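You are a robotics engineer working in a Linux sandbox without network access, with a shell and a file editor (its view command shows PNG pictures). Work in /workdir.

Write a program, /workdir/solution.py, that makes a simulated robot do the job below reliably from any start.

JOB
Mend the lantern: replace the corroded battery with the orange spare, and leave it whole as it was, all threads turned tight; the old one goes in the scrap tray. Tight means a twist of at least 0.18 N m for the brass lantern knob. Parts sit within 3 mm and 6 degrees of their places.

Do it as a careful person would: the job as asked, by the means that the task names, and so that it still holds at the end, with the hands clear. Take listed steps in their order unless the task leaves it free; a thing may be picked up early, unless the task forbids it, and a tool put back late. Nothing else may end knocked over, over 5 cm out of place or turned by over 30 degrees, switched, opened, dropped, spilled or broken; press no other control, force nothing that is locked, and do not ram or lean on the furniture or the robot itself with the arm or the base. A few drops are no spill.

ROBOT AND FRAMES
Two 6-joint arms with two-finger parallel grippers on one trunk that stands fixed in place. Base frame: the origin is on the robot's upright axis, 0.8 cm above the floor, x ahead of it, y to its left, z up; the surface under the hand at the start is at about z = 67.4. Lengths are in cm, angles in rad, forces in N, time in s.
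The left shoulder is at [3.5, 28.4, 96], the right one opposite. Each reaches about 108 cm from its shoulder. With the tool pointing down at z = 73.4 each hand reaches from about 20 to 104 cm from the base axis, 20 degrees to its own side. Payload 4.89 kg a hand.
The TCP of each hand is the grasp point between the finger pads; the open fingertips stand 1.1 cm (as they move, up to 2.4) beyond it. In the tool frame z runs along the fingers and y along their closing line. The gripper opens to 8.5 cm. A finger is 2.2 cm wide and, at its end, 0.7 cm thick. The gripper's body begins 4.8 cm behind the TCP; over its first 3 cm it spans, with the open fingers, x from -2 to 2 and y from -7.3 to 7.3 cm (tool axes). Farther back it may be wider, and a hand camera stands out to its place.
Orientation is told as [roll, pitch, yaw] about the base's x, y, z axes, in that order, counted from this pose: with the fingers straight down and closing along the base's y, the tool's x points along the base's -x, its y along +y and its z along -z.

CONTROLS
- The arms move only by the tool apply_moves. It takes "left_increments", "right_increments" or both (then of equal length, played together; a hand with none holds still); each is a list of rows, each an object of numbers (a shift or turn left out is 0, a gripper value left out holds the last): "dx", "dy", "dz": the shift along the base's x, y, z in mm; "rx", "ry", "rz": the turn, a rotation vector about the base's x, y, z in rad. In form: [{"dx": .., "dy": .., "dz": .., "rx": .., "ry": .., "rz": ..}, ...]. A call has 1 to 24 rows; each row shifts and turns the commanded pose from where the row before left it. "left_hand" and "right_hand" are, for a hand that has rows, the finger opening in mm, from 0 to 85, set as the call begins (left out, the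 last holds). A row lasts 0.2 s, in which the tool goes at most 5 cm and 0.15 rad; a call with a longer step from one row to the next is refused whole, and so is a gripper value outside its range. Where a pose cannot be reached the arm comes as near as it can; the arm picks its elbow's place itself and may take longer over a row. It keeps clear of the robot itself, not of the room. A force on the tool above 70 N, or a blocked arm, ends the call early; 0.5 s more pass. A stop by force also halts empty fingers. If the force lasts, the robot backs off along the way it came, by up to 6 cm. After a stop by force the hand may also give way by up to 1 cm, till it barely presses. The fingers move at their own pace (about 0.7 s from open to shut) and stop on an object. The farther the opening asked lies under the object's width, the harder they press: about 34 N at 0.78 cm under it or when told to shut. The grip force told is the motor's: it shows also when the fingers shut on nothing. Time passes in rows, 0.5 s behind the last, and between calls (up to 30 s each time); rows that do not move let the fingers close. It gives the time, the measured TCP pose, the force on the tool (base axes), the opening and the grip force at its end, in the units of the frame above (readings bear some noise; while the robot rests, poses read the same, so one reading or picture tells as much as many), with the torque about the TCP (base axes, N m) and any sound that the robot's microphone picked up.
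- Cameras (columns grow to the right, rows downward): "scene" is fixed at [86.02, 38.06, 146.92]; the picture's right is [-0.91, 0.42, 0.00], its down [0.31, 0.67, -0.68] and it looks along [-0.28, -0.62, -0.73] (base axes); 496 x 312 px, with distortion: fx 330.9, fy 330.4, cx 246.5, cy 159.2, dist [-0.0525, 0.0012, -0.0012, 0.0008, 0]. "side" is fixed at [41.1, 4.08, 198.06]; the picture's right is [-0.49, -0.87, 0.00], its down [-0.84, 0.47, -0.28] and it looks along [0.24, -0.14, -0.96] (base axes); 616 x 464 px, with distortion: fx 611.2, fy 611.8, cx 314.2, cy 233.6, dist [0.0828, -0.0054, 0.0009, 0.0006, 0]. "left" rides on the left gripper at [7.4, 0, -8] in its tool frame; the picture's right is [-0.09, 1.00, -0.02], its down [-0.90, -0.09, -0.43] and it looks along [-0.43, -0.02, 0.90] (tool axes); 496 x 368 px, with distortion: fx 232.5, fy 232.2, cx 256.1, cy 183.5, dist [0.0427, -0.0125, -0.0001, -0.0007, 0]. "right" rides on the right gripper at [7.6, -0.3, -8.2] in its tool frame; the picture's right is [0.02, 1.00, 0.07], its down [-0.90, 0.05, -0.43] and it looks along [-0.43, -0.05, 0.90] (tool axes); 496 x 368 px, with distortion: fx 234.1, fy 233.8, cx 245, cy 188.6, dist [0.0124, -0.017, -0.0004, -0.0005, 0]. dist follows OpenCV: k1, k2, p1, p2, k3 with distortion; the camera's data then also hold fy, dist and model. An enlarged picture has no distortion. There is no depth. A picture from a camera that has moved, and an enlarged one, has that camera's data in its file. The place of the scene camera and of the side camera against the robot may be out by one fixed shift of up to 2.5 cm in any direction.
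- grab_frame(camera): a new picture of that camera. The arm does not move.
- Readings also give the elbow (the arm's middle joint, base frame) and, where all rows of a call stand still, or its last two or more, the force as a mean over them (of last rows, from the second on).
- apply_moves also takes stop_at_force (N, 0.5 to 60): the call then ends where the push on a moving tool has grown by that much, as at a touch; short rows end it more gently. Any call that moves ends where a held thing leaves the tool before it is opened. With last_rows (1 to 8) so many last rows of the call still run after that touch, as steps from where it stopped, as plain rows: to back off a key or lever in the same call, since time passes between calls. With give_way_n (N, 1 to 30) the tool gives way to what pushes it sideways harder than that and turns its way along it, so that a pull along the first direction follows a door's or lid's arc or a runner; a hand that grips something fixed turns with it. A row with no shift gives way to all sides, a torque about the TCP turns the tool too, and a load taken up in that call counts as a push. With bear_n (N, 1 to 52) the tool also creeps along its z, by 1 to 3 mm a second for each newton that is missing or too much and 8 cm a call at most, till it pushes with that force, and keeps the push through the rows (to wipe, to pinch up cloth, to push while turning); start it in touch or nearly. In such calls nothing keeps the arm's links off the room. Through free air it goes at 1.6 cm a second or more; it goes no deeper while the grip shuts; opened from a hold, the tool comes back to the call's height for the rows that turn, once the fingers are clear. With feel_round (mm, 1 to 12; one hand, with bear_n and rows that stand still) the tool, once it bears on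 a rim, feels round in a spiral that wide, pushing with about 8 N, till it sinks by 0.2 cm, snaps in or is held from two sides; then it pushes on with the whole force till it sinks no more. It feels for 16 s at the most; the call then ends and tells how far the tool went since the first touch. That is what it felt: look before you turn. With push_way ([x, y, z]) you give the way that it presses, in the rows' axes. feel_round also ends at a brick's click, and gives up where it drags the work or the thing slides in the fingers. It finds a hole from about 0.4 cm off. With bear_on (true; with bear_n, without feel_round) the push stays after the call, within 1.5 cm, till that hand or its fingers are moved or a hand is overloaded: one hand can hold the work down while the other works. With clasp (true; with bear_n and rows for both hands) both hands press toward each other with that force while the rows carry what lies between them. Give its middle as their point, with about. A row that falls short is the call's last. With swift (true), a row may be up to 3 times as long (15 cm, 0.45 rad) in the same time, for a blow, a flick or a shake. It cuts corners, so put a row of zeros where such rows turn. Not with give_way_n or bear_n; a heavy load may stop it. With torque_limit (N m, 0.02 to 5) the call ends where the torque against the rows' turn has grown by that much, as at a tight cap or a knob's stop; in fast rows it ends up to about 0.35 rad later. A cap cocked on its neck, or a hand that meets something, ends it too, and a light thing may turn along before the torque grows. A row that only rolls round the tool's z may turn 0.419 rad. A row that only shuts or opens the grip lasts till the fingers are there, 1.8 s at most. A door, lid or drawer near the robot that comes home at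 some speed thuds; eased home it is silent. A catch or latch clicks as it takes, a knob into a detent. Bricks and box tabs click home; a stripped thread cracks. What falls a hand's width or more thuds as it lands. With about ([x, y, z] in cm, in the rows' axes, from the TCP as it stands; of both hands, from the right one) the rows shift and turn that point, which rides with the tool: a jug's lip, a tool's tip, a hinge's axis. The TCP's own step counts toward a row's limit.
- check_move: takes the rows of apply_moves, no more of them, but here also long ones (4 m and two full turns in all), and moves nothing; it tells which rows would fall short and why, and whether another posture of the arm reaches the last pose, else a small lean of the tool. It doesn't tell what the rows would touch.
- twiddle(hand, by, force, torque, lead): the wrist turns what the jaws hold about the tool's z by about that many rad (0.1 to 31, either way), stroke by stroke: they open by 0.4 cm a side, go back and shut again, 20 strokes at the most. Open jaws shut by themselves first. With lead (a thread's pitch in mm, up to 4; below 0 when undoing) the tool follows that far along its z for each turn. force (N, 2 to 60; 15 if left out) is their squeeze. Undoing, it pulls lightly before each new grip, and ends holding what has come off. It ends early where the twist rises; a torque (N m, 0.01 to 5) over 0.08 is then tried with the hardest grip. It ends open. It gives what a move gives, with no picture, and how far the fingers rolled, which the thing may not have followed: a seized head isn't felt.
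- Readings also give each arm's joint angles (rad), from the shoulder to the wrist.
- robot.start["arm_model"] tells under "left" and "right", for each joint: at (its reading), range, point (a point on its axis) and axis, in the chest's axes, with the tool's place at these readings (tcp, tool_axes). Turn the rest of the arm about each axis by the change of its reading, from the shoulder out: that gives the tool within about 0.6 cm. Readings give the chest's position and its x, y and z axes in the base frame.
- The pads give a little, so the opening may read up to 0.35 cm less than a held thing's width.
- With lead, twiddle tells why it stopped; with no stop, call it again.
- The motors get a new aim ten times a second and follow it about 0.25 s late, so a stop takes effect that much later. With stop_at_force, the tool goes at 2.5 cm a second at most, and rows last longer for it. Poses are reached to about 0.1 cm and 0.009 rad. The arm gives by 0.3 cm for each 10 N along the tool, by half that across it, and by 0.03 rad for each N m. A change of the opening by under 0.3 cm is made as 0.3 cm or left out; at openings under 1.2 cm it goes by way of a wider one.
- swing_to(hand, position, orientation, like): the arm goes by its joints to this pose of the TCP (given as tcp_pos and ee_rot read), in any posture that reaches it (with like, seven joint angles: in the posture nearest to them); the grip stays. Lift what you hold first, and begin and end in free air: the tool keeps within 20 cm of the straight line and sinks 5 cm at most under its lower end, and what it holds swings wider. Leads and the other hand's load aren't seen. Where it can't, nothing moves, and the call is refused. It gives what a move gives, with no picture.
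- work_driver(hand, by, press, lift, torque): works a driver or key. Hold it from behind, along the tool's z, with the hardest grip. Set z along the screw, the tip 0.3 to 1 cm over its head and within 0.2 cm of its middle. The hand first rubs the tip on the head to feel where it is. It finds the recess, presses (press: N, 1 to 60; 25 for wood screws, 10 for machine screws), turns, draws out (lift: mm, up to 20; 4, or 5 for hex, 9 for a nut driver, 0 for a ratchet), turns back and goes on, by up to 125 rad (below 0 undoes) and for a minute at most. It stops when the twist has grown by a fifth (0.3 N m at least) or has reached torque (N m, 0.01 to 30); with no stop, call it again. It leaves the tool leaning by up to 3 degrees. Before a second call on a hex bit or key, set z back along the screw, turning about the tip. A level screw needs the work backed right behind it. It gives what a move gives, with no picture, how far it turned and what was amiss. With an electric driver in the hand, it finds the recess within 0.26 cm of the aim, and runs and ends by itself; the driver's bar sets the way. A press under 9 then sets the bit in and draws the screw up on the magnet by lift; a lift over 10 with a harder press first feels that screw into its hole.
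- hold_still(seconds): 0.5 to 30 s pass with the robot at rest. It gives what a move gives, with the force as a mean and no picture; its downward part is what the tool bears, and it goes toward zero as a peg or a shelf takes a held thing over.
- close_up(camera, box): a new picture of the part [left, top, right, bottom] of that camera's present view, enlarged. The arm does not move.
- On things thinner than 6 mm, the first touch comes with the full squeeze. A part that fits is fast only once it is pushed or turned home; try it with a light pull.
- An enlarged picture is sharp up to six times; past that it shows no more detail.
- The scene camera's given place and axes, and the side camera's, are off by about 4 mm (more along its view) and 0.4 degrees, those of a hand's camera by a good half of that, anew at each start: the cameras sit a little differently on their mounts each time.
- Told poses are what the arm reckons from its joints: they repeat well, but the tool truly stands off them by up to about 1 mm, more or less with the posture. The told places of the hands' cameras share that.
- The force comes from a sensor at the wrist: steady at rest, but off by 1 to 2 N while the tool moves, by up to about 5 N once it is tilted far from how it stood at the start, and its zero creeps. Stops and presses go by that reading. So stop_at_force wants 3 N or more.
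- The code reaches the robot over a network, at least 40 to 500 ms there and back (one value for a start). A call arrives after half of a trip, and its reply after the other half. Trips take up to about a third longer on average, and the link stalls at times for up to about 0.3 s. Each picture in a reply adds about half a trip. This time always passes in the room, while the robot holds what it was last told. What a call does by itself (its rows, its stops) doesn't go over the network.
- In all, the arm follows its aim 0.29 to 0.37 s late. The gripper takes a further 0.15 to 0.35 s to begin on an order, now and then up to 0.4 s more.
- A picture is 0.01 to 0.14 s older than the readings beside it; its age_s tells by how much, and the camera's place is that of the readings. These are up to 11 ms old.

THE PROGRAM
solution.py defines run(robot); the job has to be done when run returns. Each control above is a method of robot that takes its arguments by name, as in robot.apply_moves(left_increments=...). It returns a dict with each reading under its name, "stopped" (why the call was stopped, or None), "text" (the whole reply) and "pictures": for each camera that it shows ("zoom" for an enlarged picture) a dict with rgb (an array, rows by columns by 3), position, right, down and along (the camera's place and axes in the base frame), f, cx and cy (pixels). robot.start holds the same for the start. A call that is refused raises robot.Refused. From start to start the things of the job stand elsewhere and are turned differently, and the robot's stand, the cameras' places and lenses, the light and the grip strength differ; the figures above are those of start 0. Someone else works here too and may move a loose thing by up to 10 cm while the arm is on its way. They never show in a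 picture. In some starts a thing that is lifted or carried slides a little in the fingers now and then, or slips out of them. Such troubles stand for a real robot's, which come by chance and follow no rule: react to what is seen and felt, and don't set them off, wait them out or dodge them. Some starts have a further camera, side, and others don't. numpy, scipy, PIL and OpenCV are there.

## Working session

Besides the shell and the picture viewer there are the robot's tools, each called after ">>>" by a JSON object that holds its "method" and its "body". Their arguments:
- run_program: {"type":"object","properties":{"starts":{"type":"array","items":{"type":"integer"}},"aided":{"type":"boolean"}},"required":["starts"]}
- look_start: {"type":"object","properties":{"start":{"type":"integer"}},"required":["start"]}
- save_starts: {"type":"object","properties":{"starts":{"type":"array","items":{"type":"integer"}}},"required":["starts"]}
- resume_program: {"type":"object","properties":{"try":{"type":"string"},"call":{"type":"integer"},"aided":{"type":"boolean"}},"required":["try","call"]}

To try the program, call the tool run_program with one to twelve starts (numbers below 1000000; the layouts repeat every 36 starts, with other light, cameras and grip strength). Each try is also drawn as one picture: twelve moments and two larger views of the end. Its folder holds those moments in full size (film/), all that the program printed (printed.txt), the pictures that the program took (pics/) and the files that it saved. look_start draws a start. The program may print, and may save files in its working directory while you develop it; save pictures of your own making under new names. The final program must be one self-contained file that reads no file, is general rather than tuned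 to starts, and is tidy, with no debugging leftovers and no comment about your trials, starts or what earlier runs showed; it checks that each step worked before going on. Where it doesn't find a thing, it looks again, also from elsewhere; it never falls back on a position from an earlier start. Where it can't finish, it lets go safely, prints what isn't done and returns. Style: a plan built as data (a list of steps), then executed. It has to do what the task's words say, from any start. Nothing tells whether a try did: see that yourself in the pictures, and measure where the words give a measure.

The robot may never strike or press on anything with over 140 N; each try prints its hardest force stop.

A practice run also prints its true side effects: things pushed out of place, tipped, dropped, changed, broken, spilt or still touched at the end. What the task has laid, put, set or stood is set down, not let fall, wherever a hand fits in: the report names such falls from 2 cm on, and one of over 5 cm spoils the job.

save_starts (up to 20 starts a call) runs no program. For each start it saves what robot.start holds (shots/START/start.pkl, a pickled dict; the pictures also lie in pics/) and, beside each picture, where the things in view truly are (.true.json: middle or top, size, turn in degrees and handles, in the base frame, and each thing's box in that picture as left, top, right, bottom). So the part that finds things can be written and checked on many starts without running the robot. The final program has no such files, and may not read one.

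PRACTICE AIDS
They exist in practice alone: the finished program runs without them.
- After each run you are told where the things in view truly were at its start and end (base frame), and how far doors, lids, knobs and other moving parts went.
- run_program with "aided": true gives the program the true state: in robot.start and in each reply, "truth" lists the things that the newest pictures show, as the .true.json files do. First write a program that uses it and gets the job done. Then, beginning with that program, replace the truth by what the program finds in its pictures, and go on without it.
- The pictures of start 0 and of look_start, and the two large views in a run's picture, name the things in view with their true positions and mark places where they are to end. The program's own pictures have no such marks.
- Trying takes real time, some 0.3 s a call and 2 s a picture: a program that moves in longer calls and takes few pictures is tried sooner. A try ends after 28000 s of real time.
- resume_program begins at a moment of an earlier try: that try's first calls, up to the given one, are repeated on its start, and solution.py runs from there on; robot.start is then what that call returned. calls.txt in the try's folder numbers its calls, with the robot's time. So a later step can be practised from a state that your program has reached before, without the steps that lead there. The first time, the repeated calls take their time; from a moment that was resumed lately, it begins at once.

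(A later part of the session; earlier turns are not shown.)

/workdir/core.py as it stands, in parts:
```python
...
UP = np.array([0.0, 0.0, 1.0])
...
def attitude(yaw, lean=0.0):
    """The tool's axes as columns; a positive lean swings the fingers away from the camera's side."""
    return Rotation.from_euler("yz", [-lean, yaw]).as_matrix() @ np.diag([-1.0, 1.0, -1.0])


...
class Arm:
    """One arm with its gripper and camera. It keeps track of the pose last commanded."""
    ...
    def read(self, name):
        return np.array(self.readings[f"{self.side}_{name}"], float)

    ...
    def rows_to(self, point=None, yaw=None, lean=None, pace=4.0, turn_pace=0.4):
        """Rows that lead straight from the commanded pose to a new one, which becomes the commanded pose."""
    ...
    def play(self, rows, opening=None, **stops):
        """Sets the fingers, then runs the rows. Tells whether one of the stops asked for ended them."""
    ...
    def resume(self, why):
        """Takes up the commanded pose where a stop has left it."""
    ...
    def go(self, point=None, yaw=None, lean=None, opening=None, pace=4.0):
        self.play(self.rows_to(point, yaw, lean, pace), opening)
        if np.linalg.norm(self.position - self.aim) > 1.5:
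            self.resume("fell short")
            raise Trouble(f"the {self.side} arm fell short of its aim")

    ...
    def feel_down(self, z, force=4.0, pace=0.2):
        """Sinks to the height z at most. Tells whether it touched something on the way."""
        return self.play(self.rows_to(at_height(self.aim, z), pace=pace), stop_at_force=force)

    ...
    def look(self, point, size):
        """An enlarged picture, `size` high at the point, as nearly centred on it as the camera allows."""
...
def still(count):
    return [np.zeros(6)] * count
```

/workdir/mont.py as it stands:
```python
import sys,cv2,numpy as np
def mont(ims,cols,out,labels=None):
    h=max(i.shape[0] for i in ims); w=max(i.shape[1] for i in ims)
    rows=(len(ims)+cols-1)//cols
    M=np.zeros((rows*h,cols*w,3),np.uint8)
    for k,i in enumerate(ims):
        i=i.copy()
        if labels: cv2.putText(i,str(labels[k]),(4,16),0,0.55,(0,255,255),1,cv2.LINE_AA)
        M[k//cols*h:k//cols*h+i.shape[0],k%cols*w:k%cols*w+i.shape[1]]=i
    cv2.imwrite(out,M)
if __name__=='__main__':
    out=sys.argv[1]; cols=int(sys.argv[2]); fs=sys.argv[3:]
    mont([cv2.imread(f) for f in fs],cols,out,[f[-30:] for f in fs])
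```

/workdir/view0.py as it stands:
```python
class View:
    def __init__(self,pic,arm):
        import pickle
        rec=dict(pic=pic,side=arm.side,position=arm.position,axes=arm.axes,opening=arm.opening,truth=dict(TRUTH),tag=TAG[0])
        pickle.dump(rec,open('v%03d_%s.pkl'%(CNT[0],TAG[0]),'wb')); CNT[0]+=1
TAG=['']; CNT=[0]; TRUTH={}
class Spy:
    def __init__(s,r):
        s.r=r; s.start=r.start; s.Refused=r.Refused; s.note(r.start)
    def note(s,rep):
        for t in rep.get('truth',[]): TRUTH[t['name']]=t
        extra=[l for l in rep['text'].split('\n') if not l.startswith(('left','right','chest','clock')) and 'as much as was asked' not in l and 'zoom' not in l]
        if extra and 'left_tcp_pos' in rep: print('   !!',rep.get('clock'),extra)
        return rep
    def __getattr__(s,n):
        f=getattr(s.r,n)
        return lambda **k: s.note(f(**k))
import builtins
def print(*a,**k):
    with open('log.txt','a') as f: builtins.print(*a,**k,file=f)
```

>>> {"method": "run_program", "body": {"starts": [3,4,5,6,7,8,9,10,11,12,13,14], "aided": true}}

```text
start 3: the program ran to its end; ended at 313 s after 206 calls; force stops 0; side effects: none; picture: runs/010_start3/film.png
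truly, at the start (base frame, cm): cast lantern foot middle [79.9, 34.5, 72.9], turned -77.0 degrees; clear lantern globe middle [79.9, 34.5, 72.3], turned -77.0 degrees; solar lantern hood middle [79.9, 34.5, 75.8], turned -77.0 degrees; orange spare middle [78.5, 49.1, 71.2], turned -29.0 degrees; brass lantern knob middle [79.9, 34.5, 77.7], turned -77.0 degrees; corroded battery middle [79.6, 35.7, 72.5], turned -77.0 degrees; scrap top [91.6, 6.6, 68.2], turned -68.0 degrees; scrap tray middle [91.6, 6.6, 68.9], turned -68.0 degrees; spare cell holder middle [76.7, 51.5, 69.0], turned -95.0 degrees
truly, at the end (base frame, cm): cast lantern foot middle [79.6, 34.6, 72.9], turned -70.0 degrees; clear lantern globe middle [79.5, 34.6, 72.3], turned -71.0 degrees; solar lantern hood middle [79.5, 34.6, 75.8], turned -72.0 degrees; orange spare middle [79.2, 35.7, 72.5], turned -99.0 degrees; brass lantern knob middle [78.0, 14.9, 68.8], turned -47.0 degrees; corroded battery middle [91.6, 6.6, 68.9], turned -84.0 degrees; scrap top [91.6, 6.6, 68.2], turned -68.0 degrees; spare cell holder middle [76.7, 51.5, 69.0], turned -95.0 degrees; blank sheet middle [104.0, 28.0, 67.9], its own corners [[95.1, 36.4, 67.9], [100.0, 16.6, 67.9], [112.9, 19.7, 67.9], [108.0, 39.5, 67.9]], 100% lying open; circuit drawing middle [104.1, 27.5, 67.9], its own corners [[95.5, 36.1, 67.9], [99.8, 16.2, 67.9], [112.7, 18.9, 68.0], [108.4, 38.9, 67.9]], 100% lying open; scrap tray middle [91.6, 6.6, 68.9], turned -68.0 degrees; solar transmitter board middle [109.8, 45.7, 68.5], turned -73.0 degrees; copper pickup ring middle [113.7, 36.6, 68.4], turned to -0.0 degrees (shut -20.0, open 20.0); tile-mounted pulse motor middle [117.0, 30.4, 70.7], turned -79.0 degrees; tachometer button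 middle [109.4, 6.2, 70.6], slid to -0.0 (shut 0.0, open 0.2); white rotor middle [118.3, 27.2, 70.4], turned -92.0 degrees
truly, parts that move: copper pickup ring turns from -20 (shut) to 20 (open) degrees: -0 at the start, -0 to -0 on the way, -0 at the end; tachometer button slides from 0 (shut) to 2 (open) mm: -0 at the start, -0 to -0 on the way, -0 at the end; tester jaw slides from 8 (shut) to 0 (open) mm: 0 at the start, 0 to 0 on the way, 0 at the end
.rows_to(tcp(a,at_height(a.aim+a.aim_axes@H['off'],zz)),pace=2)+a.rows_to(tcp(a,at_height(seat(),zz),yaw),yaw))
    ~~~~~~^^^^^^^^^^^^^^^^^^^^^^^^^^^^^^^^^^^^^^^^^^^^^^^^^^^^^^^^^^^^^^^^^^^^^^^^^^^^^^^^^^^^^^^^^^^^^^^^^^^^^^^^^^^^^^^^^
  File "solution.py", line 150, in play
    raise Trouble(f"the {self.side} arm was stopped: {reply['stopped']}")
<run_path>.Trouble: the left arm was stopped: stopped in row 10 (left hand): the held thing left the tool; the commanded pose is now the measured one

start 4: the program ran to its end; ended at 433 s after 238 calls; force stops 0; side effects: none; picture: runs/010_start4/film.png
truly, at the start (base frame, cm): cast lantern foot middle [92.3, 20.8, 69.0], turned -15.0 degrees; clear lantern globe middle [92.3, 20.8, 68.3], turned -15.0 degrees; solar lantern hood middle [92.3, 20.8, 71.8], turned -15.0 degrees; orange spare middle [90.0, 37.9, 67.2], turned 27.0 degrees; brass lantern knob middle [92.3, 20.8, 73.8], turned 91.0 degrees; corroded battery middle [91.1, 21.2, 68.6], turned -15.0 degrees; scrap top [95.0, 2.0, 64.3], turned -77.0 degrees; spare cell holder middle [88.0, 40.9, 65.1], turned -87.0 degrees
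truly, at the end (base frame, cm): cast lantern foot middle [92.4, 20.8, 69.0], turned -98.0 degrees; clear lantern globe middle [92.4, 20.7, 68.3], turned -98.0 degrees; solar lantern hood middle [92.5, 20.7, 71.8], turned -98.0 degrees; orange spare middle [92.6, 22.0, 68.6], turned -50.0 degrees; brass lantern knob middle [92.4, 20.8, 73.7], turned 58.0 degrees; corroded battery middle [95.9, 2.3, 64.9], turned -64.0 degrees; scrap top [95.0, 2.0, 64.3], turned -77.0 degrees
truly, parts that move: tachometer button slides from 0 (shut) to 2 (open) mm: -0 at the start, -0 to -0 on the way, -0 at the end; copper pickup ring turns from -20 (shut) to 20 (open) degrees: -0 at the start, -0 to -0 on the way, -0 at the end; tester jaw slides from 9 (shut) to 0 (open) mm: 0 at the start, 0 to 0 on the way, 0 at the end

start 5: the program ran to its end; ended at 375 s after 230 calls; force stops 0; side effects: none; picture: runs/010_start5/film.png
truly, at the start (base frame, cm): cast lantern foot middle [73.4, 37.9, 69.8], turned -69.0 degrees; clear lantern globe middle [73.4, 37.9, 69.1], turned -69.0 degrees; solar lantern hood middle [73.4, 37.9, 72.7], turned -69.0 degrees; orange spare middle [70.0, 50.2, 68.1], turned 34.0 degrees; brass lantern knob middle [73.4, 37.9, 74.6], turned 39.0 degrees; corroded battery middle [73.0, 39.1, 69.4], turned -69.0 degrees; scrap top [83.6, 11.8, 65.2], turned -111.0 degrees; spare cell holder middle [69.7, 50.0, 66.0], turned -59.0 degrees
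truly, at the end (base frame, cm): cast lantern foot middle [73.3, 39.4, 69.8], turned -79.0 degrees; clear lantern globe middle [73.3, 39.5, 69.1], turned -79.0 degrees; solar lantern hood middle [73.3, 39.5, 72.7], turned -79.0 degrees; orange spare middle [73.1, 40.6, 69.4], turned -29.0 degrees; brass lantern knob middle [73.3, 39.4, 74.5], turned -93.0 degrees; corroded battery middle [83.5, 11.9, 65.8], turned -83.0 degrees; scrap top [83.6, 11.8, 65.2], turned -111.0 degrees; spare cell holder middle [69.7, 50.0, 66.0], turned -59.0 degrees
truly, parts that move: copper pickup ring turns from -20 (shut) to 20 (open) degrees: -2.7 at the start, -2.7 to -2.7 on the way, -2.7 at the end; tachometer button slides from 0 (shut) to 2 (open) mm: -0 at the start, -0 to -0 on the way, -0 at the end; light meter power button slides from 0 (shut) to 2 (open) mm: -0 at the start, -0 to -0 on the way, -0 at the end; tester jaw slides from 8 (shut) to 0 (open) mm: 0 at the start, 0 to 0 on the way, 0 at the end

start 6: the program ran to its end; ended at 521 s after 248 calls; force stops 0; side effects: none; picture: runs/010_start6/film.png
truly, at the start (base frame, cm): cast lantern foot middle [81.0, 6.0, 71.1], turned -133.0 degrees; clear lantern globe middle [81.0, 6.0, 70.4], turned -133.0 degrees; solar lantern hood middle [81.0, 6.0, 73.9], turned -133.0 degrees; orange spare middle [78.5, 19.0, 69.4], turned 32.0 degrees; brass lantern knob middle [81.0, 6.0, 75.9], turned 64.0 degrees; corroded battery middle [81.8, 6.9, 70.7], turned -133.0 degrees; scrap top [79.7, -23.8, 66.5], turned -99.0 degrees; spare cell holder middle [80.1, 19.3, 67.3], turned -106.0 degrees; scrap tray middle [79.7, -23.8, 67.2], turned -99.0 degrees; light meter middle [97.4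, 29.2, 67.7], turned -119.0 degrees
truly, at the end (base frame, cm): cast lantern foot middle [81.1, 6.2, 71.1], turned -144.0 degrees; clear lantern globe middle [81.1, 6.3, 70.4], turned -145.0 degrees; solar lantern hood middle [81.2, 6.3, 73.9], turned -143.0 degrees; orange spare middle [82.1, 7.0, 70.7], turned -81.0 degrees; brass lantern knob middle [81.1, 6.2, 75.7], turned -30.0 degrees; corroded battery middle [80.0, -24.3, 67.1], turned 37.0 degrees; scrap top [79.7, -23.8, 66.5], turned -99.0 degrees
truly, parts that move: flashlight button slides from 0 (shut) to 2 (open) mm: -0 at the start, -0 to -0 on the way, -0 at the end; toy robot body turns from -16 (shut) to 16 (open) degrees: -0 at the start, -0 to -0 on the way, -0 at the end; tachometer button slides from 0 (shut) to 2 (open) mm: -0 at the start, -0 to -0 on the way, -0 at the end; light meter power button slides from 0 (shut) to 2 (open) mm: -0 at the start, -0 to -0 on the way, -0 at the end; tester jaw slides from 8 (shut) to 0 (open) mm: 0 at the start, 0 to 0 on the way, 0 at the end

start 7: the program ran to its end; ended at 286 s after 138 calls; force stops 0; side effects: none; picture: runs/010_start7/film.png
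truly, at the start (base frame, cm): cast lantern foot middle [83.0, -8.9, 72.1], turned -63.0 degrees; clear lantern globe middle [83.0, -8.9, 71.5], turned -63.0 degrees; solar lantern hood middle [83.0, -8.9, 75.0], turned -63.0 degrees; orange spare middle [86.3, 13.8, 70.4], turned 77.0 degrees; brass lantern knob middle [83.0, -8.9, 76.9], turned -41.0 degrees; corroded battery middle [82.5, -7.8, 71.8], turned -63.0 degrees; scrap top [82.5, -36.3, 67.6], turned -69.0 degrees; scrap tray middle [82.5, -36.3, 68.3], turned -69.0 degrees; spare cell holder middle [86.8, 15.4, 68.3], turned -108.0 degrees; battery middle [88.9, -52.0, 68.2], turned 1.0 degrees; battery middle [88.6, -54.3, 68.2], turned 1.0 degrees
truly, at the end (base frame, cm): cast lantern foot middle [83.1, -8.9, 72.1], turned -63.0 degrees; clear lantern globe middle [90.7, -17.4, 70.3], turned -43.0 degrees; solar lantern hood middle [83.9, 2.1, 68.2], turned -165.0 degrees; orange spare middle [88.5, 3.0, 67.9], turned -3.0 degrees; brass lantern knob middle [82.3, -19.9, 68.0], turned 34.0 degrees; scrap top [82.5, -36.3, 67.6], turned -69.0 degrees; spare cell holder middle [86.8, 15.5, 68.3], turned -108.0 degrees; light meter power button middle [97.7, 21.3, 69.4], slid to -0.0 (shut 0.0, open 0.2); blank sheet middle [98.7, -17.9, 67.2], its own corners [[93.3, -7.0, 67.2], [90.9, -27.2, 67.2], [104.0, -28.8, 67.2], [106.4, -8.5, 67.2]], 100% lying open; solar transmitter board middle [109.8, -2.9, 68.0], turned -104.0 degrees; circuit drawing middle [98.6, -18.4, 67.2], its own corners [[93.6, -7.4, 67.2], [90.6, -27.5, 67.2], [103.6, -29.4, 67.4], [106.6, -9.3, 67.3]], 100% lying open; copper pickup ring middle [109.9, -7.2, 67.7], turned to 0.6 degrees (shut -20.0, open 20.0); light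 meter middle [100.9, 21.3, 68.7], turned -91.0 degrees; tile-mounted pulse motor middle [110.8, -13.8, 69.9], turned -98.0 degrees; white rotor middle [111.0, -17.0, 69.7], turned -112.0 degrees; black plastic cover middle [117.0, 6.2, 68.2], turned -53.0 degrees
truly, parts that move: tachometer button slides from 0 (shut) to 2 (open) mm: -0 at the start, -0 to -0 on the way, -0 at the end; copper pickup ring turns from -20 (shut) to 20 (open) degrees: 0.6 at the start, 0.6 to 0.6 on the way, 0.6 at the end; light meter power button slides from 0 (shut) to 2 (open) mm: -0 at the start, -0 to -0 on the way, -0 at the end; tester jaw slides from 9 (shut) to 0 (open) mm: 0 at the start, 0 to 0 on the way, 0 at the end; flashlight button slides from 0 (shut) to 2 (open) mm: -0 at the start, -0 to -0 on the way, -0 at the end
run2(robot)
         ~~~~^^^^^^^
  File "solution.py", line 360, in run2
    if S is not W: rest(S)
                   ~~~~^^^
  File "solution.py", line 240, in rest
    def rest(a): a.go(at_height(a.aim,max(a.aim[2],z0+17))); a.go(np.array([48,48 if a is L else -48,z0+30]),0.,0.)
                 ~~~~^^^^^^^^^^^^^^^^^^^^^^^^^^^^^^^^^^^^^^
  File "solution.py", line 170, in go
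    raise Trouble(f"the {self.side} arm fell short of its aim")
<run_path>.Trouble: the left arm fell short of its aim

start 8: the program ran to its end; ended at 398 s after 237 calls; force stops 0; side effects: none; picture: runs/010_start8/film.png
truly, at the start (base frame, cm): cast lantern foot middle [86.2, 6.5, 73.3], turned -85.0 degrees; clear lantern globe middle [86.2, 6.5, 72.6], turned -85.0 degrees; solar lantern hood middle [86.2, 6.5, 76.3], turned -85.0 degrees; orange spare middle [82.0, 30.7, 71.4], turned 147.0 degrees; brass lantern knob middle [86.2, 6.5, 78.3], turned -85.0 degrees; corroded battery middle [86.1, 7.7, 72.8], turned -85.0 degrees; scrap top [88.2, -9.0, 68.3], turned -94.0 degrees; scrap tray middle [88.2, -9.0, 69.0], turned -94.0 degrees
truly, at the end (base frame, cm): cast lantern foot middle [86.4, 6.5, 73.3], turned 154.0 degrees; clear lantern globe middle [86.4, 6.5, 72.5], turned 154.0 degrees; solar lantern hood middle [86.4, 6.5, 76.3], turned 155.0 degrees; orange spare middle [87.5, 5.9, 72.8], turned -34.0 degrees; brass lantern knob middle [86.4, 6.5, 78.3], turned 162.0 degrees; corroded battery middle [88.6, -9.0, 68.9], turned 86.0 degrees; scrap top [88.2, -9.0, 68.3], turned -94.0 degrees
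truly, parts that move: tachometer button slides from 0 (shut) to 2 (open) mm: -0 at the start, -0 to -0 on the way, -0 at the end; pickup leads turns from -4 (shut) to 30 (open) degrees: -1.3 at the start, -1.3 to -1.3 on the way, -1.3 at the end; copper pickup ring turns from -20 (shut) to 20 (open) degrees: -2.8 at the start, -2.8 to -2.8 on the way, -2.8 at the end; light meter power button slides from 0 (shut) to 2 (open) mm: -0 at the start, -0 to -0 on the way, -0 at the end; tester jaw slides from 8 (shut) to 0 (open) mm: 0 at the start, 0 to 0 on the way, 0 at the end; flashlight button slides from 0 (shut) to 2 (open) mm: -0 at the start, -0 to -0 on the way, -0 at the end

start 9: the program ran to its end; ended at 244 s after 145 calls; force stops 0; side effects: none; picture: runs/010_start9/film.png
truly, at the start (base frame, cm): cast lantern foot middle [85.9, -2.2, 78.0], turned -98.0 degrees; clear lantern globe middle [85.9, -2.2, 77.2], turned -98.0 degrees; solar lantern hood middle [85.9, -2.2, 81.1], turned -98.0 degrees; orange spare middle [93.8, 11.1, 76.1], turned 165.0 degrees; brass lantern knob middle [85.9, -2.2, 83.2], turned -61.0 degrees; corroded battery middle [86.1, -1.0, 77.5], turned -98.0 degrees; scrap top [86.6, -30.6, 72.9], turned -101.0 degrees
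truly, at the end (base frame, cm): cast lantern foot middle [85.9, -2.1, 78.0], turned -97.0 degrees; clear lantern globe middle [80.7, -20.5, 75.9], turned -97.0 degrees; solar lantern hood middle [91.4, -17.2, 73.6], turned -122.0 degrees; orange spare middle [85.2, 6.2, 75.0], turned 162.0 degrees; brass lantern knob middle [84.1, -12.9, 73.5], turned 15.0 degrees; scrap top [86.6, -30.6, 72.9], turned -101.0 degrees; spare cell holder middle [94.7, 12.7, 73.8], turned -122.0 degrees; blank sheet middle [106.3, -13.9, 72.6], its own corners [[101.1, -2.5, 72.6], [98.0, -23.2, 72.6], [111.4, -25.2, 72.6], [114.5, -4.6, 72.6]], 100% lying open; circuit drawing middle [106.2, -14.4, 72.6], its own corners [[101.4, -2.9, 72.6], [97.6, -23.4, 72.6], [110.9, -25.9, 72.8], [114.7, -5.3, 72.6]], 100% lying open; light meter middle [108.8, 27.5, 74.1], turned -114.0 degrees; copper pickup ring middle [118.1, -3.1, 73.1], turned to 0.1 degrees (shut -20.0, open 20.0); pickup leads middle [117.9, -6.7, 73.4], turned to 0.2 degrees (shut -4.0, open 30.0); scrap tray middle [86.6, -30.6, 73.7], turned -101.0 degrees; solar transmitter board middle [120.6, 1.3, 73.3], turned -100.0 degrees; black plastic cover middle [120.5, 12.2, 73.6], turned 79.0 degrees; tachometer button middle [102.9, -27.6, 75.5], slid to -0.0 (shut 0.0, open 0.2)
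truly, parts that move: tester jaw slides from 8 (shut) to 0 (open) mm: 0 at the start, 0 to 0 on the way, 0 at the end; tachometer button slides from 0 (shut) to 2 (open) mm: -0 at the start, -0 to -0 on the way, -0 at the end; pickup leads turns from -4 (shut) to 30 (open) degrees: 0.2 at the start, 0.2 to 0.2 on the way, 0.2 at the end; copper pickup ring turns from -20 (shut) to 20 (open) degrees: 0.1 at the start, 0.1 to 0.1 on the way, 0.1 at the end; green board lead turns from 0 (shut) to 40 (open) degrees: 8 at the start, 8 to 8 on the way, 8 at the end
2.2,clear_yaw(W,base('spare')+5*UP,'spare'))
    ~~~~^^^^^^^^^^^^^^^^^^^^^^^^^^^^^^^^^^^^^^^^^^^^^^^^^^^^^^^
  File "solution.py", line 314, in pick
    a.go(g+(depth+0.5)*UP,opening=wid(n)+(1.4 if wid(n)>2 else 1.0)); a.feel_down(g[2],5,0.5); a.trim(); a.grip(wid(n)-0.8)
    ~~~~^^^^^^^^^^^^^^^^^^^^^^^^^^^^^^^^^^^^^^^^^^^^^^^^^^^^^^^^^^^^
  File "solution.py", line 170, in go
    raise Trouble(f"the {self.side} arm fell short of its aim")
<run_path>.Trouble: the right arm fell short of its aim

start 10: the program ran to its end; ended at 517 s after 241 calls; force stops 0; side effects: none; picture: runs/010_start10/film.png
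truly, at the start (base frame, cm): cast lantern foot middle [81.1, 29.9, 72.6], turned -135.0 degrees; clear lantern globe middle [81.1, 29.9, 71.9], turned -135.0 degrees; solar lantern hood middle [81.1, 29.9, 75.4], turned -135.0 degrees; orange spare middle [80.4, 42.8, 70.8], turned -113.0 degrees; brass lantern knob middle [81.1, 29.9, 77.4], turned -19.0 degrees; corroded battery middle [81.9, 30.7, 72.2], turned -135.0 degrees; scrap top [88.3, 4.9, 67.9], turned -114.0 degrees; spare cell holder middle [79.5, 44.1, 68.7], turned -111.0 degrees
truly, at the end (base frame, cm): cast lantern foot middle [81.2, 30.4, 72.6], turned -140.0 degrees; clear lantern globe middle [81.3, 30.4, 71.9], turned -151.0 degrees; solar lantern hood middle [81.2, 30.4, 75.4], turned -154.0 degrees; orange spare middle [82.1, 31.1, 72.2], turned 122.0 degrees; brass lantern knob middle [81.2, 30.4, 77.3], turned -3.0 degrees; corroded battery middle [88.9, 6.2, 68.5], turned -91.0 degrees; scrap top [88.3, 4.9, 67.9], turned -114.0 degrees; spare cell holder middle [79.5, 44.1, 68.7], turned -111.0 degrees
truly, parts that move: light meter power button slides from 0 (shut) to 2 (open) mm: -0 at the start, -0 to -0 on the way, -0 at the end; copper pickup ring turns from -20 (shut) to 20 (open) degrees: -2.6 at the start, -2.6 to -2.6 on the way, -2.6 at the end; tachometer button slides from 0 (shut) to 2 (open) mm: -0 at the start, -0 to -0 on the way, -0 at the end; tester jaw slides from 8 (shut) to 0 (open) mm: 0 at the start, 0 to 0 on the way, 0 at the end; flashlight button slides from 0 (shut) to 2 (open) mm: -0 at the start, -0 to -0 on the way, -0 at the end

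start 11: the program ran to its end; ended at 493 s after 258 calls; force stops 0; side effects: none; picture: runs/010_start11/film.png
truly, at the start (base frame, cm): cast lantern foot middle [78.5, -15.4, 74.5], turned -116.0 degrees; clear lantern globe middle [78.5, -15.4, 73.7], turned -116.0 degrees; solar lantern hood middle [78.5, -15.4, 77.5], turned -116.0 degrees; orange spare middle [82.9, 10.9, 72.6], turned -30.0 degrees; brass lantern knob middle [78.5, -15.4, 79.5], turned 37.0 degrees; corroded battery middle [79.0, -14.3, 74.0], turned -116.0 degrees; scrap top [77.7, -28.9, 69.5], turned -83.0 degrees; scrap tray middle [77.7, -28.9, 70.2], turned -83.0 degrees; spare cell holder middle [83.8, 14.0, 70.3], turned -85.0 degrees
truly, at the end (base frame, cm): cast lantern foot middle [78.6, -15.3, 74.5], turned -127.0 degrees; clear lantern globe middle [78.6, -15.3, 73.7], turned -127.0 degrees; solar lantern hood middle [78.6, -15.3, 77.5], turned -126.0 degrees; orange spare middle [79.3, -14.3, 74.0], turned -150.0 degrees; brass lantern knob middle [78.6, -15.3, 79.4], turned 95.0 degrees; corroded battery middle [77.4, -29.1, 70.1], turned 109.0 degrees; scrap top [77.7, -28.9, 69.5], turned -83.0 degrees
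truly, parts that move: tachometer button slides from 0 (shut) to 2 (open) mm: -0 at the start, -0 to -0 on the way, -0 at the end; tester jaw slides from 8 (shut) to 0 (open) mm: 0 at the start, 0 to 0 on the way, 0 at the end; copper pickup ring turns from -20 (shut) to 20 (open) degrees: 0.1 at the start, 0.1 to 0.1 on the way, 0.1 at the end; light meter power button slides from 0 (shut) to 2 (open) mm: -0 at the start, -0 to -0 on the way, -0 at the end; pickup leads turns from -4 (shut) to 30 (open) degrees: 0.3 at the start, 0.3 to 0.3 on the way, 0.3 at the end

start 12: the program ran to its end; ended at 409 s after 235 calls; force stops 0; side effects: none; picture: runs/010_start12/film.png
truly, at the start (base frame, cm): cast lantern foot middle [81.0, 10.1, 78.0], turned -114.0 degrees; clear lantern globe middle [81.0, 10.1, 77.3], turned -114.0 degrees; solar lantern hood middle [81.0, 10.1, 81.1], turned -114.0 degrees; orange spare middle [74.9, 34.2, 76.1], turned 4.0 degrees; brass lantern knob middle [81.0, 10.1, 83.2], turned 140.0 degrees; corroded battery middle [81.5, 11.2, 77.6], turned -114.0 degrees; scrap top [72.7, -12.8, 72.9], turned -112.0 degrees; scrap tray middle [72.7, -12.8, 73.7], turned -112.0 degrees; spare cell holder middle [76.4, 34.0, 73.8], turned -82.0 degrees; battery middle [88.1, -35.9, 73.6], turned 21.0 degrees; light meter middle [92.6, 42.0, 74.0], turned -136.0 degrees; battery middle [88.7, -38.2, 73.6], turned 21.0 degrees; red flashlight middle [92.2, 53.2, 74.2], turned 10.0 degrees
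truly, at the end (base frame, cm): cast lantern foot middle [80.9, 10.1, 78.0], turned -110.0 degrees; clear lantern globe middle [80.9, 10.1, 77.3], turned -114.0 degrees; solar lantern hood middle [80.9, 10.1, 81.1], turned -112.0 degrees; orange spare middle [81.4, 11.2, 77.6], turned -78.0 degrees; brass lantern knob middle [80.9, 10.1, 83.1], turned 133.0 degrees; corroded battery middle [73.1, -13.1, 73.6], turned 40.0 degrees; scrap top [72.7, -12.8, 72.9], turned -112.0 degrees; spare cell holder middle [76.4, 34.0, 73.8], turned -82.0 degrees
truly, parts that move: light meter power button slides from 0 (shut) to 2 (open) mm: -0 at the start, -0 to -0 on the way, -0 at the end; flashlight button slides from 0 (shut) to 2 (open) mm: -0 at the start, -0 to -0 on the way, -0 at the end; tachometer button slides from 0 (shut) to 2 (open) mm: -0 at the start, -0 to -0 on the way, -0 at the end; tester jaw slides from 9 (shut) to 0 (open) mm: 0 at the start, 0 to 0 on the way, 0 at the end; copper pickup ring turns from -20 (shut) to 20 (open) degrees: -0.9 at the start, -0.9 to -0.9 on the way, -0.9 at the end; pickup leads turns from -4 (shut) to 30 (open) degrees: -0.3 at the start, -0.3 to -0.3 on the way, -0.3 at the end

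start 13: the program ran to its end; ended at 456 s after 247 calls; force stops 0; side effects: none; picture: runs/010_start13/film.png
truly, at the start (base frame, cm): cast lantern foot middle [75.9, 13.1, 72.6], turned -59.0 degrees; clear lantern globe middle [75.9, 13.1, 71.9], turned -59.0 degrees; solar lantern hood middle [75.9, 13.1, 75.6], turned -59.0 degrees; orange spare middle [80.0, 34.4, 70.8], turned 163.0 degrees; brass lantern knob middle [75.9, 13.1, 77.6], turned 115.0 degrees; corroded battery middle [75.3, 14.1, 72.2], turned -59.0 degrees; scrap top [89.5, -3.7, 67.7], turned -64.0 degrees; spare cell holder middle [78.5, 36.7, 68.5], turned -102.0 degrees
truly, at the end (base frame, cm): cast lantern foot middle [76.0, 13.0, 72.6], turned -62.0 degrees; clear lantern globe middle [76.1, 13.0, 71.9], turned -62.0 degrees; solar lantern hood middle [76.1, 12.9, 75.6], turned -61.0 degrees; orange spare middle [75.4, 14.0, 72.2], turned 122.0 degrees; brass lantern knob middle [76.0, 13.0, 77.5], turned -154.0 degrees; corroded battery middle [90.1, -3.6, 68.4], turned -92.0 degrees; scrap top [89.5, -3.7, 67.7], turned -65.0 degrees; spare cell holder middle [78.5, 36.7, 68.5], turned -102.0 degrees
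truly, parts that move: light meter power button slides from 0 (shut) to 2 (open) mm: -0 at the start, -0 to -0 on the way, -0 at the end; tachometer button slides from 0 (shut) to 2 (open) mm: -0 at the start, -0 to -0 on the way, -0 at the end; copper pickup ring turns from -20 (shut) to 20 (open) degrees: 0 at the start, 0 to 0 on the way, 0 at the end; tester jaw slides from 8 (shut) to 0 (open) mm: 0 at the start, 0 to 0 on the way, 0 at the end

start 14: the program ran to its end; ended at 266 s after 149 calls; force stops 0; side effects: none; picture: runs/010_start14/film.png
truly, at the start (base frame, cm): cast lantern foot middle [92.4, -17.9, 75.0], turned -86.0 degrees; clear lantern globe middle [92.4, -17.9, 74.2], turned -86.0 degrees; solar lantern hood middle [92.4, -17.9, 78.0], turned -86.0 degrees; orange spare middle [97.7, 11.0, 73.1], turned -43.0 degrees; brass lantern knob middle [92.4, -17.9, 79.9], turned -86.0 degrees; scrap top [86.7, -35.3, 70.0], turned -95.0 degrees; scrap tray middle [86.7, -35.3, 70.8], turned -95.0 degrees
truly, at the end (base frame, cm): cast lantern foot middle [92.5, -18.1, 75.0], turned -85.0 degrees; clear lantern globe middle [85.7, -47.4, 72.9], turned -85.0 degrees; solar lantern hood middle [94.3, -45.3, 70.7], turned -82.0 degrees; orange spare middle [95.9, -8.8, 70.3], turned 48.0 degrees; brass lantern knob middle [95.4, -28.0, 70.6], turned -71.0 degrees; scrap top [86.7, -35.3, 70.0], turned -95.0 degrees; spare cell holder middle [98.7, 11.3, 70.9], turned -85.0 degrees; blank sheet middle [111.7, -19.4, 69.7], its own corners [[106.2, -8.1, 69.7], [103.7, -29.0, 69.7], [117.2, -30.6, 69.7], [119.8, -9.7, 69.7]], 100% lying open; circuit drawing middle [111.6, -19.9, 69.7], its own corners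 [[106.4, -8.4, 69.7], [103.3, -29.3, 69.7], [116.8, -31.3, 69.9], [119.9, -10.5, 69.7]], 100% lying open; scrap tray middle [86.7, -35.3, 70.8], turned -95.0 degrees; copper pickup ring middle [123.2, -7.8, 70.1], turned to -1.3 degrees (shut -20.0, open 20.0); pickup leads middle [123.2, -11.6, 70.6], turned to -0.7 degrees (shut -4.0, open 30.0); light meter middle [115.0, 16.2, 71.3], turned -144.0 degrees; light meter power button middle [113.3, 18.7, 72.0], slid to -0.0 (shut 0.0, open 0.2); tile-mounted pulse motor middle [124.3, -15.3, 72.8], turned -98.0 degrees; solar transmitter board middle [126.5, -3.6, 70.5], turned -104.0 degrees
truly, parts that move: tachometer button slides from 0 (shut) to 2 (open) mm: -0 at the start, -0 to -0 on the way, -0 at the end; pickup leads turns from -4 (shut) to 30 (open) degrees: -0.7 at the start, -0.7 to -0.7 on the way, -0.7 at the end; copper pickup ring turns from -20 (shut) to 20 (open) degrees: -1.3 at the start, -1.3 to -1.3 on the way, -1.3 at the end; tester jaw slides from 9 (shut) to 0 (open) mm: 0 at the start, 0 to 0 on the way, 0 at the end; light meter power button slides from 0 (shut) to 2 (open) mm: -0 at the start, -0 to -0 on the way, -0 at the end; flashlight button slides from 0 (shut) to 2 (open) mm: -0 at the start, -0 to -0 on the way, -0 at the end
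run2(robot)
         ~~~~^^^^^^^
  File "solution.py", line 360, in run2
    if S is not W: rest(S)
                   ~~~~^^^
  File "solution.py", line 240, in rest
    def rest(a): a.go(at_height(a.aim,max(a.aim[2],z0+17))); a.go(np.array([48,48 if a is L else -48,z0+30]),0.,0.)
                 ~~~~^^^^^^^^^^^^^^^^^^^^^^^^^^^^^^^^^^^^^^
  File "solution.py", line 170, in go
    raise Trouble(f"the {self.side} arm fell short of its aim")
<run_path>.Trouble: the left arm fell short of its aim
```

```bash
cd /workdir
for s in 3 4 5 6 7 8 9 10 11 12 13 14; do echo "== $s: undo $(grep -c ^undo runs/010_start$s/log.txt) do $(grep -c '^do' runs/010_start$s/log.txt) $(grep '^hood top' runs/010_start$s/log.txt | cut -c1-14,27-) $(grep '^undo 0' runs/010_start$s/log.txt)"; grep -E "MOVED|!!" runs/010_start$s/log.txt | grep -v "torque grew" | cut -c1-170; grep "  hand" runs/010_start$s/log.txt | python3 -c "
import sys,re,numpy as np
prev=None
for l in sys.stdin:
    m=re.search(r'hand (\w+) (\w) \[(.*)\] tilt (\d+)',l); v=np.array(m[3].split(),float)
    if m[2]!='a' and (np.abs(v-prev).max()>0.2 or int(m[4])>0): print('   slip',m[1],m[2],(v-prev).round(2),'tilt',m[4])
    prev=v
"; grep "  fit" runs/010_start$s/log.txt | awk '$4>0.15||$4<-0.15'; done; for s in 4 8 6; do grep tight runs/010_start$s/log.txt | head -9 ; echo; done
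```

```text
== 3: undo 7 do 0 hood top 76.84 [74.9, 76.8] undo 0 press 13.5 tw -0.02 z 2.85 pull -5.0 dz 0.03 -71.0 -71.0
   !! 312.7 ['heard: thud', 'stopped in row 10 (left hand): the held thing left the tool; the commanded pose is now the measured one']
  fit spare True 1.28
  fit spare True 1.31
  fit spare True 1.34
  fit spare True 1.38
  fit spare True 1.40
== 4: undo 5 do 6 hood top 72.82 [70.9, 72.8] undo 0 press 13.9 tw -0.01 z 3.02 pull -4.9 dz 0.01 -15.0 -15.0
== 5: undo 5 do 7 hood top 73.72 [71.7, 73.7] undo 0 press 17.5 tw -0.02 z 2.96 pull -5.9 dz 0.00 -69.0 -69.0
== 6: undo 6 do 8 hood top 74.89 [73.0, 74.9] undo 0 press 14.2 tw -0.04 z 3.04 pull -7.8 dz 0.03 -132.0 -132.0
   slip old b [-0.01 -0.01 -0.04] tilt 1
  fit spare True 1.37
  fit spare True 1.49
  fit spare True 1.42
  fit spare True 1.48
  fit spare True 1.51
== 7: undo 6 do 0 hood top 75.96 [74.0, 76.0] undo 0 press 14.9 tw -0.04 z 3.01 pull -7.7 dz 0.01 -63.0 -63.0
   slip globe c [ 0.09  0.07 -0.35] tilt 0
== 8: undo 6 do 6 hood top 77.39 [75.3, 77.4] undo 0 press 13.6 tw -0.02 z 2.95 pull -4.9 dz -0.02 -84.0 -84.0
== 9: undo 6 do 0 hood top 82.03 [80.0, 82.1] undo 0 press 13.7 tw -0.02 z 2.95 pull -4.7 dz 0.03 -98.0 -98.0
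   slip spare b [-0.04  0.02 -0.04] tilt 1
   slip spare c [-0.07 -0.08  0.05] tilt 1
== 10: undo 6 do 7 hood top 76.45 [74.5, 76.4] undo 0 press 14.0 tw -0.01 z 2.95 pull -7.5 dz 0.02 -136.0 -136.0
   slip globe c [-0.02 -0.03 -0.04] tilt 1
== 11: undo 7 do 7 hood top 78.57 [76.5, 78.6] undo 0 press 17.5 tw -0.02 z 3.07 pull -7.9 dz 0.02 -116.0 -116.0
== 12: undo 7 do 7 hood top 82.23 [80.1, 82.2] undo 0 press 14.7 tw -0.03 z 2.99 pull -5.1 dz 0.00 -114.0 -114.0
   slip hood b [0.03 0.02 0.17] tilt 1
   slip hood c [0.06 0.04 0.03] tilt 2
== 13: undo 7 do 8 hood top 76.58 [74.5, 76.6] undo 0 press 16.5 tw -0.05 z 2.93 pull -5.2 dz 0.00 -59.0 -59.0
   slip old b [ 0.03 -0.04  0.04] tilt 1
== 14: undo 8 do 0 hood top 78.97 [77.0, 79.0] undo 0 press 11.2 tw -0.03 z 2.90 pull -5.9 dz 0.00 -85.0 -85.0
   slip globe b [0.02 0.03 0.04] tilt 1
   slip globe c [ 0.02 -0.07  0.14] tilt 1
  tight tw 0.14 push 23.2 z 2.88 aim 1.47 [-2.6  1.2] -12.0 170.0
  tight tw 0.18 push 25.8 z 2.85 aim 1.29 [-0.7  0.1] -13.0 161.0
  tight tw 0.23 push 25.9 z 2.84 aim 1.24 [-0.9 -0.5] -14.0 153.0
  tight tw 0.21 push 26.3 z 2.85 aim 1.19 [ 0.5 -0.9] -19.0 144.0
  tight tw 0.25 push 27.5 z 2.84 aim 1.16 [-0.5 -2.4] -26.0 135.0
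  tight tw 0.22 push 25.9 z 2.84 aim 1.18 [-0.7 -2.3] -34.0 127.0
  tight tw 0.24 push 27.4 z 2.83 aim 1.13 [-1.4  0.2] -41.0 118.0
  tight tw 0.24 push 26.6 z 2.83 aim 1.15 [ 0.3 -0.1] -49.0 110.0
  tight tw 0.21 push 27.3 z 2.82 aim 1.13 [0.8 0.2] -57.0 101.0

  tight tw 0.12 push 20.7 z 2.86 aim 1.51 [0.5 0.1] -102.0 -90.0
  tight tw 0.23 push 25.1 z 2.84 aim 1.26 [0.  1.1] -106.0 -97.0
  tight tw 0.21 push 24.9 z 2.83 aim 1.21 [ 1.7 -0.1] -114.0 -105.0
  tight tw 0.22 push 27.8 z 2.82 aim 1.15 [-1.   1.5] -122.0 -113.0
  tight tw 0.22 push 26.2 z 2.81 aim 1.21 [-1.7  0.5] -130.0 -121.0
  tight tw 0.22 push 25.8 z 2.80 aim 1.21 [0.4 0.8] -138.0 -130.0
  tight tw 0.25 push 25.9 z 2.80 aim 1.19 [1.5 0.5] -147.0 -138.0
  tight tw 0.23 push 25.1 z 2.79 aim 1.17 [ 0.8 -0.1] -155.0 -147.0
  tight tw 0.24 push 25.6 z 2.77 aim 1.11 [0.6 0. ] -163.0 -155.0

  tight tw 0.20 push 23.0 z 3.02 aim 1.70 [-1.7  1.4] -136.0 -15.0
  tight tw 0.21 push 26.3 z 3.01 aim 1.54 [-2.7 -0.5] -139.0 -21.0
  tight tw 0.30 push 25.7 z 3.02 aim 1.52 [-0.9 -0.6] -144.0 -29.0
```

```bash
cd /workdir && grep -A9 "hand spare a" runs/010_start3/log.txt | cut -c1-120;  grep -A9 "hand spare a" runs/010_start6/log.txt | cut -c1-120; grep -B0 -A1 "hand old a" runs/010_start[36]/log.txt; grep "globe" runs/010_start7/log.txt;  grep "hood" runs/010_start12/log.txt; tail -2 runs/010_start3/log.txt; python3 - <<'E'
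import pickle,glob,numpy as np
for d in sorted(glob.glob('runs/009*')+glob.glob('runs/010*')):
    prev={}
    for f in sorted(glob.glob(d+'/v*.pkl')):
        r=pickle.load(open(f,'rb'))
        for n,t in r['truth'].items():
            if 'centre' not in t: continue
            c=np.array(t['centre'])
            key=n.split()[-1]; key={'battery':'old'}.get(key,key)
            if n in prev and n!='battery' and np.linalg.norm(c-prev[n])>0.45 and key not in r['tag'] and not (key=='old' and ('tray' in r['tag'] or 'empty' in r['tag'])): print(d,f.split('/')[-1],n,prev[n],c)
            prev[n]=c
E
```

```text
  hand spare a [-0.01  0.04  2.38] tilt 0 w 1.29 t 224.3
  hand spare b [-0.08 -0.08  2.34] tilt 0 w 1.29 t 227.5
  hand spare c [-0.08 -0.11  2.43] tilt 0 w 1.29 t 229.2
  fit spare True 1.28
  fit spare True 1.31
  fit spare True 1.34
  fit spare True 1.38
  fit spare True 1.40
   T spare [79.2, 35.7, 72.5] y-99.0 t0 | foot [79.6, 34.6, 72.9] y-70.0 t0
  hand globe a [0.09 0.09 2.92] tilt 0 w 5.04 t 262.9
  hand spare a [0.06 0.01 2.39] tilt 0 w 1.32 t 270.0
  hand spare b [0.01 0.04 2.42] tilt 0 w 1.32 t 275.3
  hand spare c [-0.02  0.04  2.43] tilt 0 w 1.32 t 278.5
  fit spare True 1.37
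  fit spare True 1.49
  fit spare True 1.42
  fit spare True 1.48
  fit spare True 1.51
   T spare [81.8, 7.0, 70.7] y-66.0 t0 | foot [81.0, 6.1, 71.1] y-130.0 t0
  hand globe a [ 0.02 -0.02  2.71] tilt 0 w 5.08 t 318.4
runs/010_start3/log.txt:  hand old a [-0.01 -0.03  2.61] tilt 0 w 1.23 t 190.8
runs/010_start3/log.txt-  hand old b [-0.08 -0.1   2.54] tilt 0 w 1.23 t 193.0
--
runs/010_start6/log.txt:  hand old a [-0.11  0.02  2.41] tilt 1 w 1.28 t 223.3
runs/010_start6/log.txt-  hand old b [-0.12  0.01  2.37] tilt 1 w 1.28 t 226.6
  hand globe a [-0.02 -0.02  2.76] tilt 0 w 5.08 t 193.0
  hand globe b [-0.05 -0.04  2.75] tilt 0 w 5.08 t 196.3
  hand globe c [0.04 0.03 2.4 ] tilt 0 w 5.08 t 199.2
  set globe True -0.28
   T globe [90.7, -17.4, 70.3] y-43.0 t1 | foot [83.1, -8.9, 72.1] y-63.0 t0
hood top 82.23840486136072 [80.1, 82.2]
  hand hood a [ 0.01 -0.02  1.51] tilt 1 w 5.14 t 145.4
  hand hood b [ 0.04 -0.    1.68] tilt 1 w 5.21 t 147.1
  hand hood c [0.1  0.04 1.71] tilt 2 w 5.21 t 149.2
  set hood True -0.06
   T hood [80.4, -0.9, 73.6] y-92.0 t0 | foot [81.0, 10.1, 78.0] y-113.0 t0
  hand hood a [-0.01  0.03  1.81] tilt 0 w 5.21 t 267.7
  hand hood b [-0.14 -0.04  1.77] tilt 0 w 5.21 t 270.3
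  fit hood True -0.00
   T hood [81.0, 10.1, 81.1] y-113.0 t0 | foot [81.0, 10.1, 78.0] y-113.0 t0
   T foot [80.9, 10.1, 78.0] y-110.0 t0 | hood [80.9, 10.1, 81.1] y-112.0 t0 | globe [80.9, 10.1, 77.3] y-114.0 t0 | knob [80.9, 10.1, 83.1] y133.0 t0 | spare [81.4, 11.2, 77.6] y-78.0 t0 | old [73.1, -13.1, 73.6] y40.0 t90
  hand knob a [ 0.   -0.02  2.15] tilt 0 w 2.13 t 310.1
   !! 312.7 ['heard: thud', 'stopped in row 10 (left hand): the held thing left the tool; the commanded pose is now the measured one']
runs/009_start2 v058_done_knob.pkl cast lantern foot [81.5  5.8 75.9] [81.9  6.4 75.9]
runs/009_start2 v058_done_knob.pkl clear lantern globe [81.5  5.9 75.2] [81.9  6.4 75.2]
runs/009_start2 v058_done_knob.pkl solar lantern hood [81.5  5.9 78.9] [81.9  6.3 78.9]
runs/009_start2 v058_done_knob.pkl orange spare [81.5  7.1 75.5] [83.1  6.8 75.5]
runs/010_start4 v054_done_knob.pkl orange spare [91.2 21.1 68.6] [92.6 22.  68.6]
runs/010_start5 v054_done_knob.pkl cast lantern foot [73.4 38.  69.8] [73.3 39.4 69.8]
runs/010_start5 v054_done_knob.pkl clear lantern globe [73.4 38.  69.1] [73.3 39.5 69.1]
runs/010_start5 v054_done_knob.pkl solar lantern hood [73.3 38.  72.7] [73.3 39.5 72.7]
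runs/010_start5 v054_done_knob.pkl orange spare [72.9 39.1 69.4] [73.1 40.6 69.4]
runs/010_start8 v054_done_knob.pkl orange spare [86.   7.7 72.8] [87.5  5.9 72.8]
```

```bash
cd /workdir && cat > sv.py <<'E'
import sys,pickle,glob,cv2
from mont import mont
cols=int(sys.argv[1]); sc=float(sys.argv[2]); fs=sys.argv[3:]
mont([cv2.resize(pickle.load(open(f,'rb'))['pic']['rgb'][:,:,::-1],None,fx=sc,fy=sc,interpolation=cv2.INTER_AREA) for f in fs],cols,'v/a.png',[f.split('start')[1][:-4] for f in fs])
E
for s in 4 5 8 10 11 12 13; do grep -hE "hand (old|spare) a|fit spare" runs/010_start$s/log.txt | sed 's/.*tilt . //; s/ t .*//' | tr '\n' ' '; echo; done
python3 sv.py 4 0.8 runs/010_start{3,6,4}/v*_{empty,fit_spare,hand_spare_c,done_spare}.pkl
```

```text
w 1.27 w 1.27   fit spare True 0.05 
w 1.25 w 1.25   fit spare True 0.06 
w 1.2 w 1.24   fit spare True 0.10 
w 1.2 w 1.2   fit spare True 0.08 
w 1.22 w 1.22 w 1.22   fit spare True 0.02 
w 1.23 w 1.29   fit spare True -0.02 
w 1.24 w 1.28   fit spare True 0.08 
```

View /workdir/v/a.png

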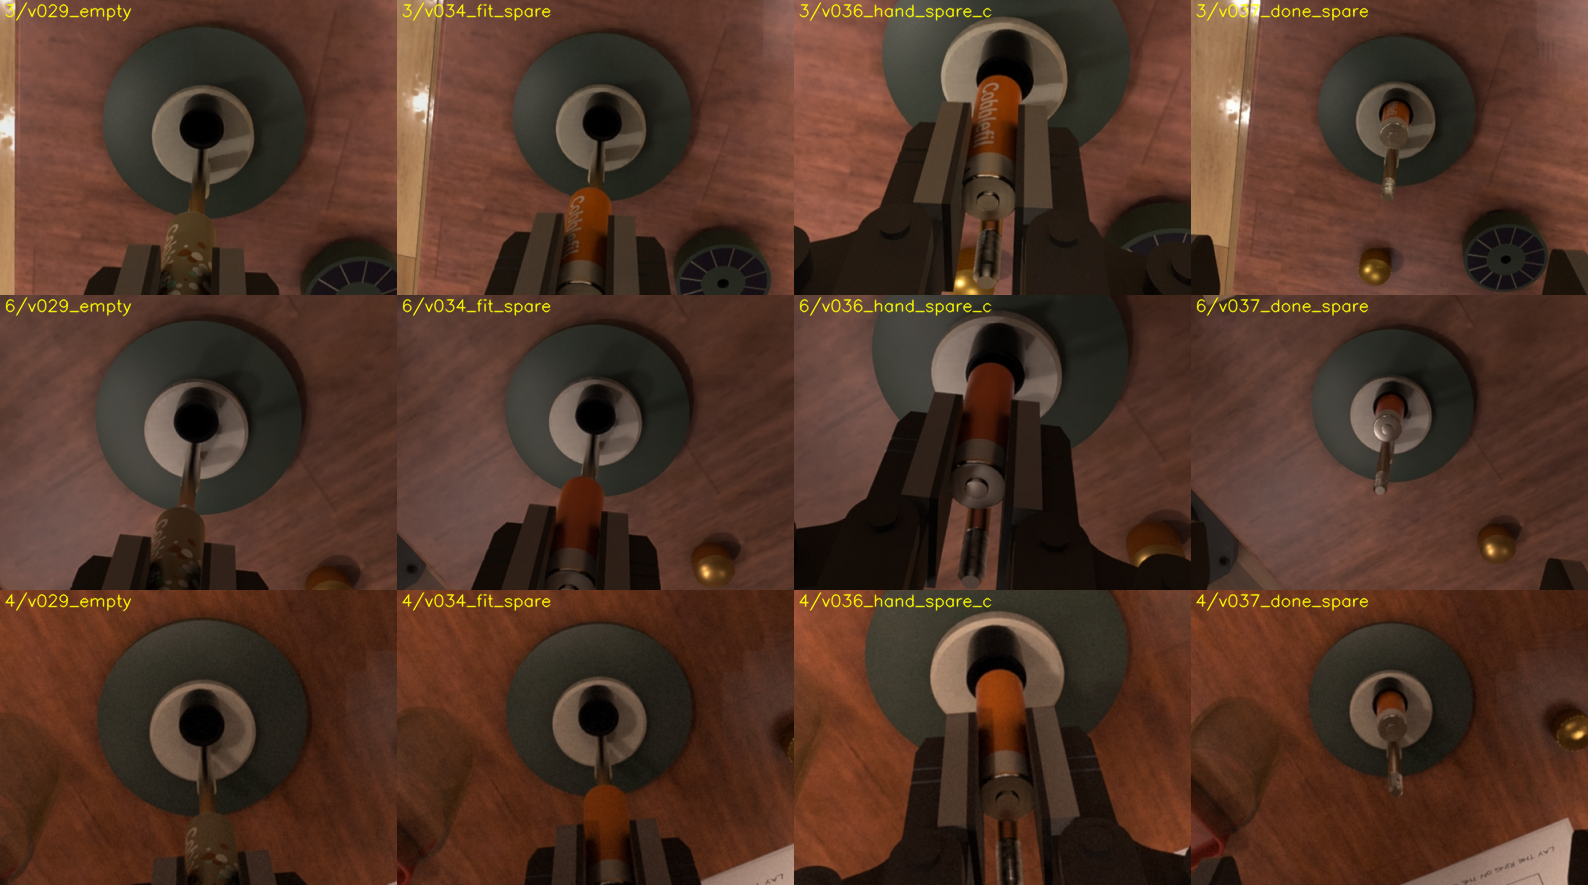

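```bash
cd /workdir
grep -n -E " 2(29|30)\.[0-9] s" runs/010_start3/calls.txt
cat > body.py <<'E'
def run(robot):
    robot=Spy(robot); rd=dict(robot.start); a=Arm(robot,'left',rd); a.resume('')
    def s(t): builtins.print(t,a.position,'F',(a.read('ft_force')@a.axes).round(1),'T',(a.read('wrist_torque')@a.axes).round(2),TRUTH['orange spare']['centre'],TRUTH['cast lantern foot']['centre'][:2])
    TAG[0]='x'; a.look(a.position,8); a.play(still(5)); s('free'); p=a.position
    a.feel_down(p[2]-2.5,6,0.25); a.play(still(5)); s('stop'); a.look(a.position,8)
    for i in range(3):
        a.play(a.rows_to(a.aim-0.3*UP)+still(5)); s('push')
    a.look(a.position,8)
    a.go(p); A=attitude(a.yaw)
    a.go(yaw=a.yaw+0.26); a.feel_down(p[2]-2.5,6,0.25); s('yaw+'); a.go(p)
    a.go(yaw=a.yaw-0.52); a.feel_down(p[2]-2.5,6,0.25); s('yaw-'); a.go(p)
E
cat core.py view0.py body.py > solution.py
```

```text
142:142 229.2 s apply_moves
143:143 229.3 s close_up
144:144 230.2 s apply_moves
```

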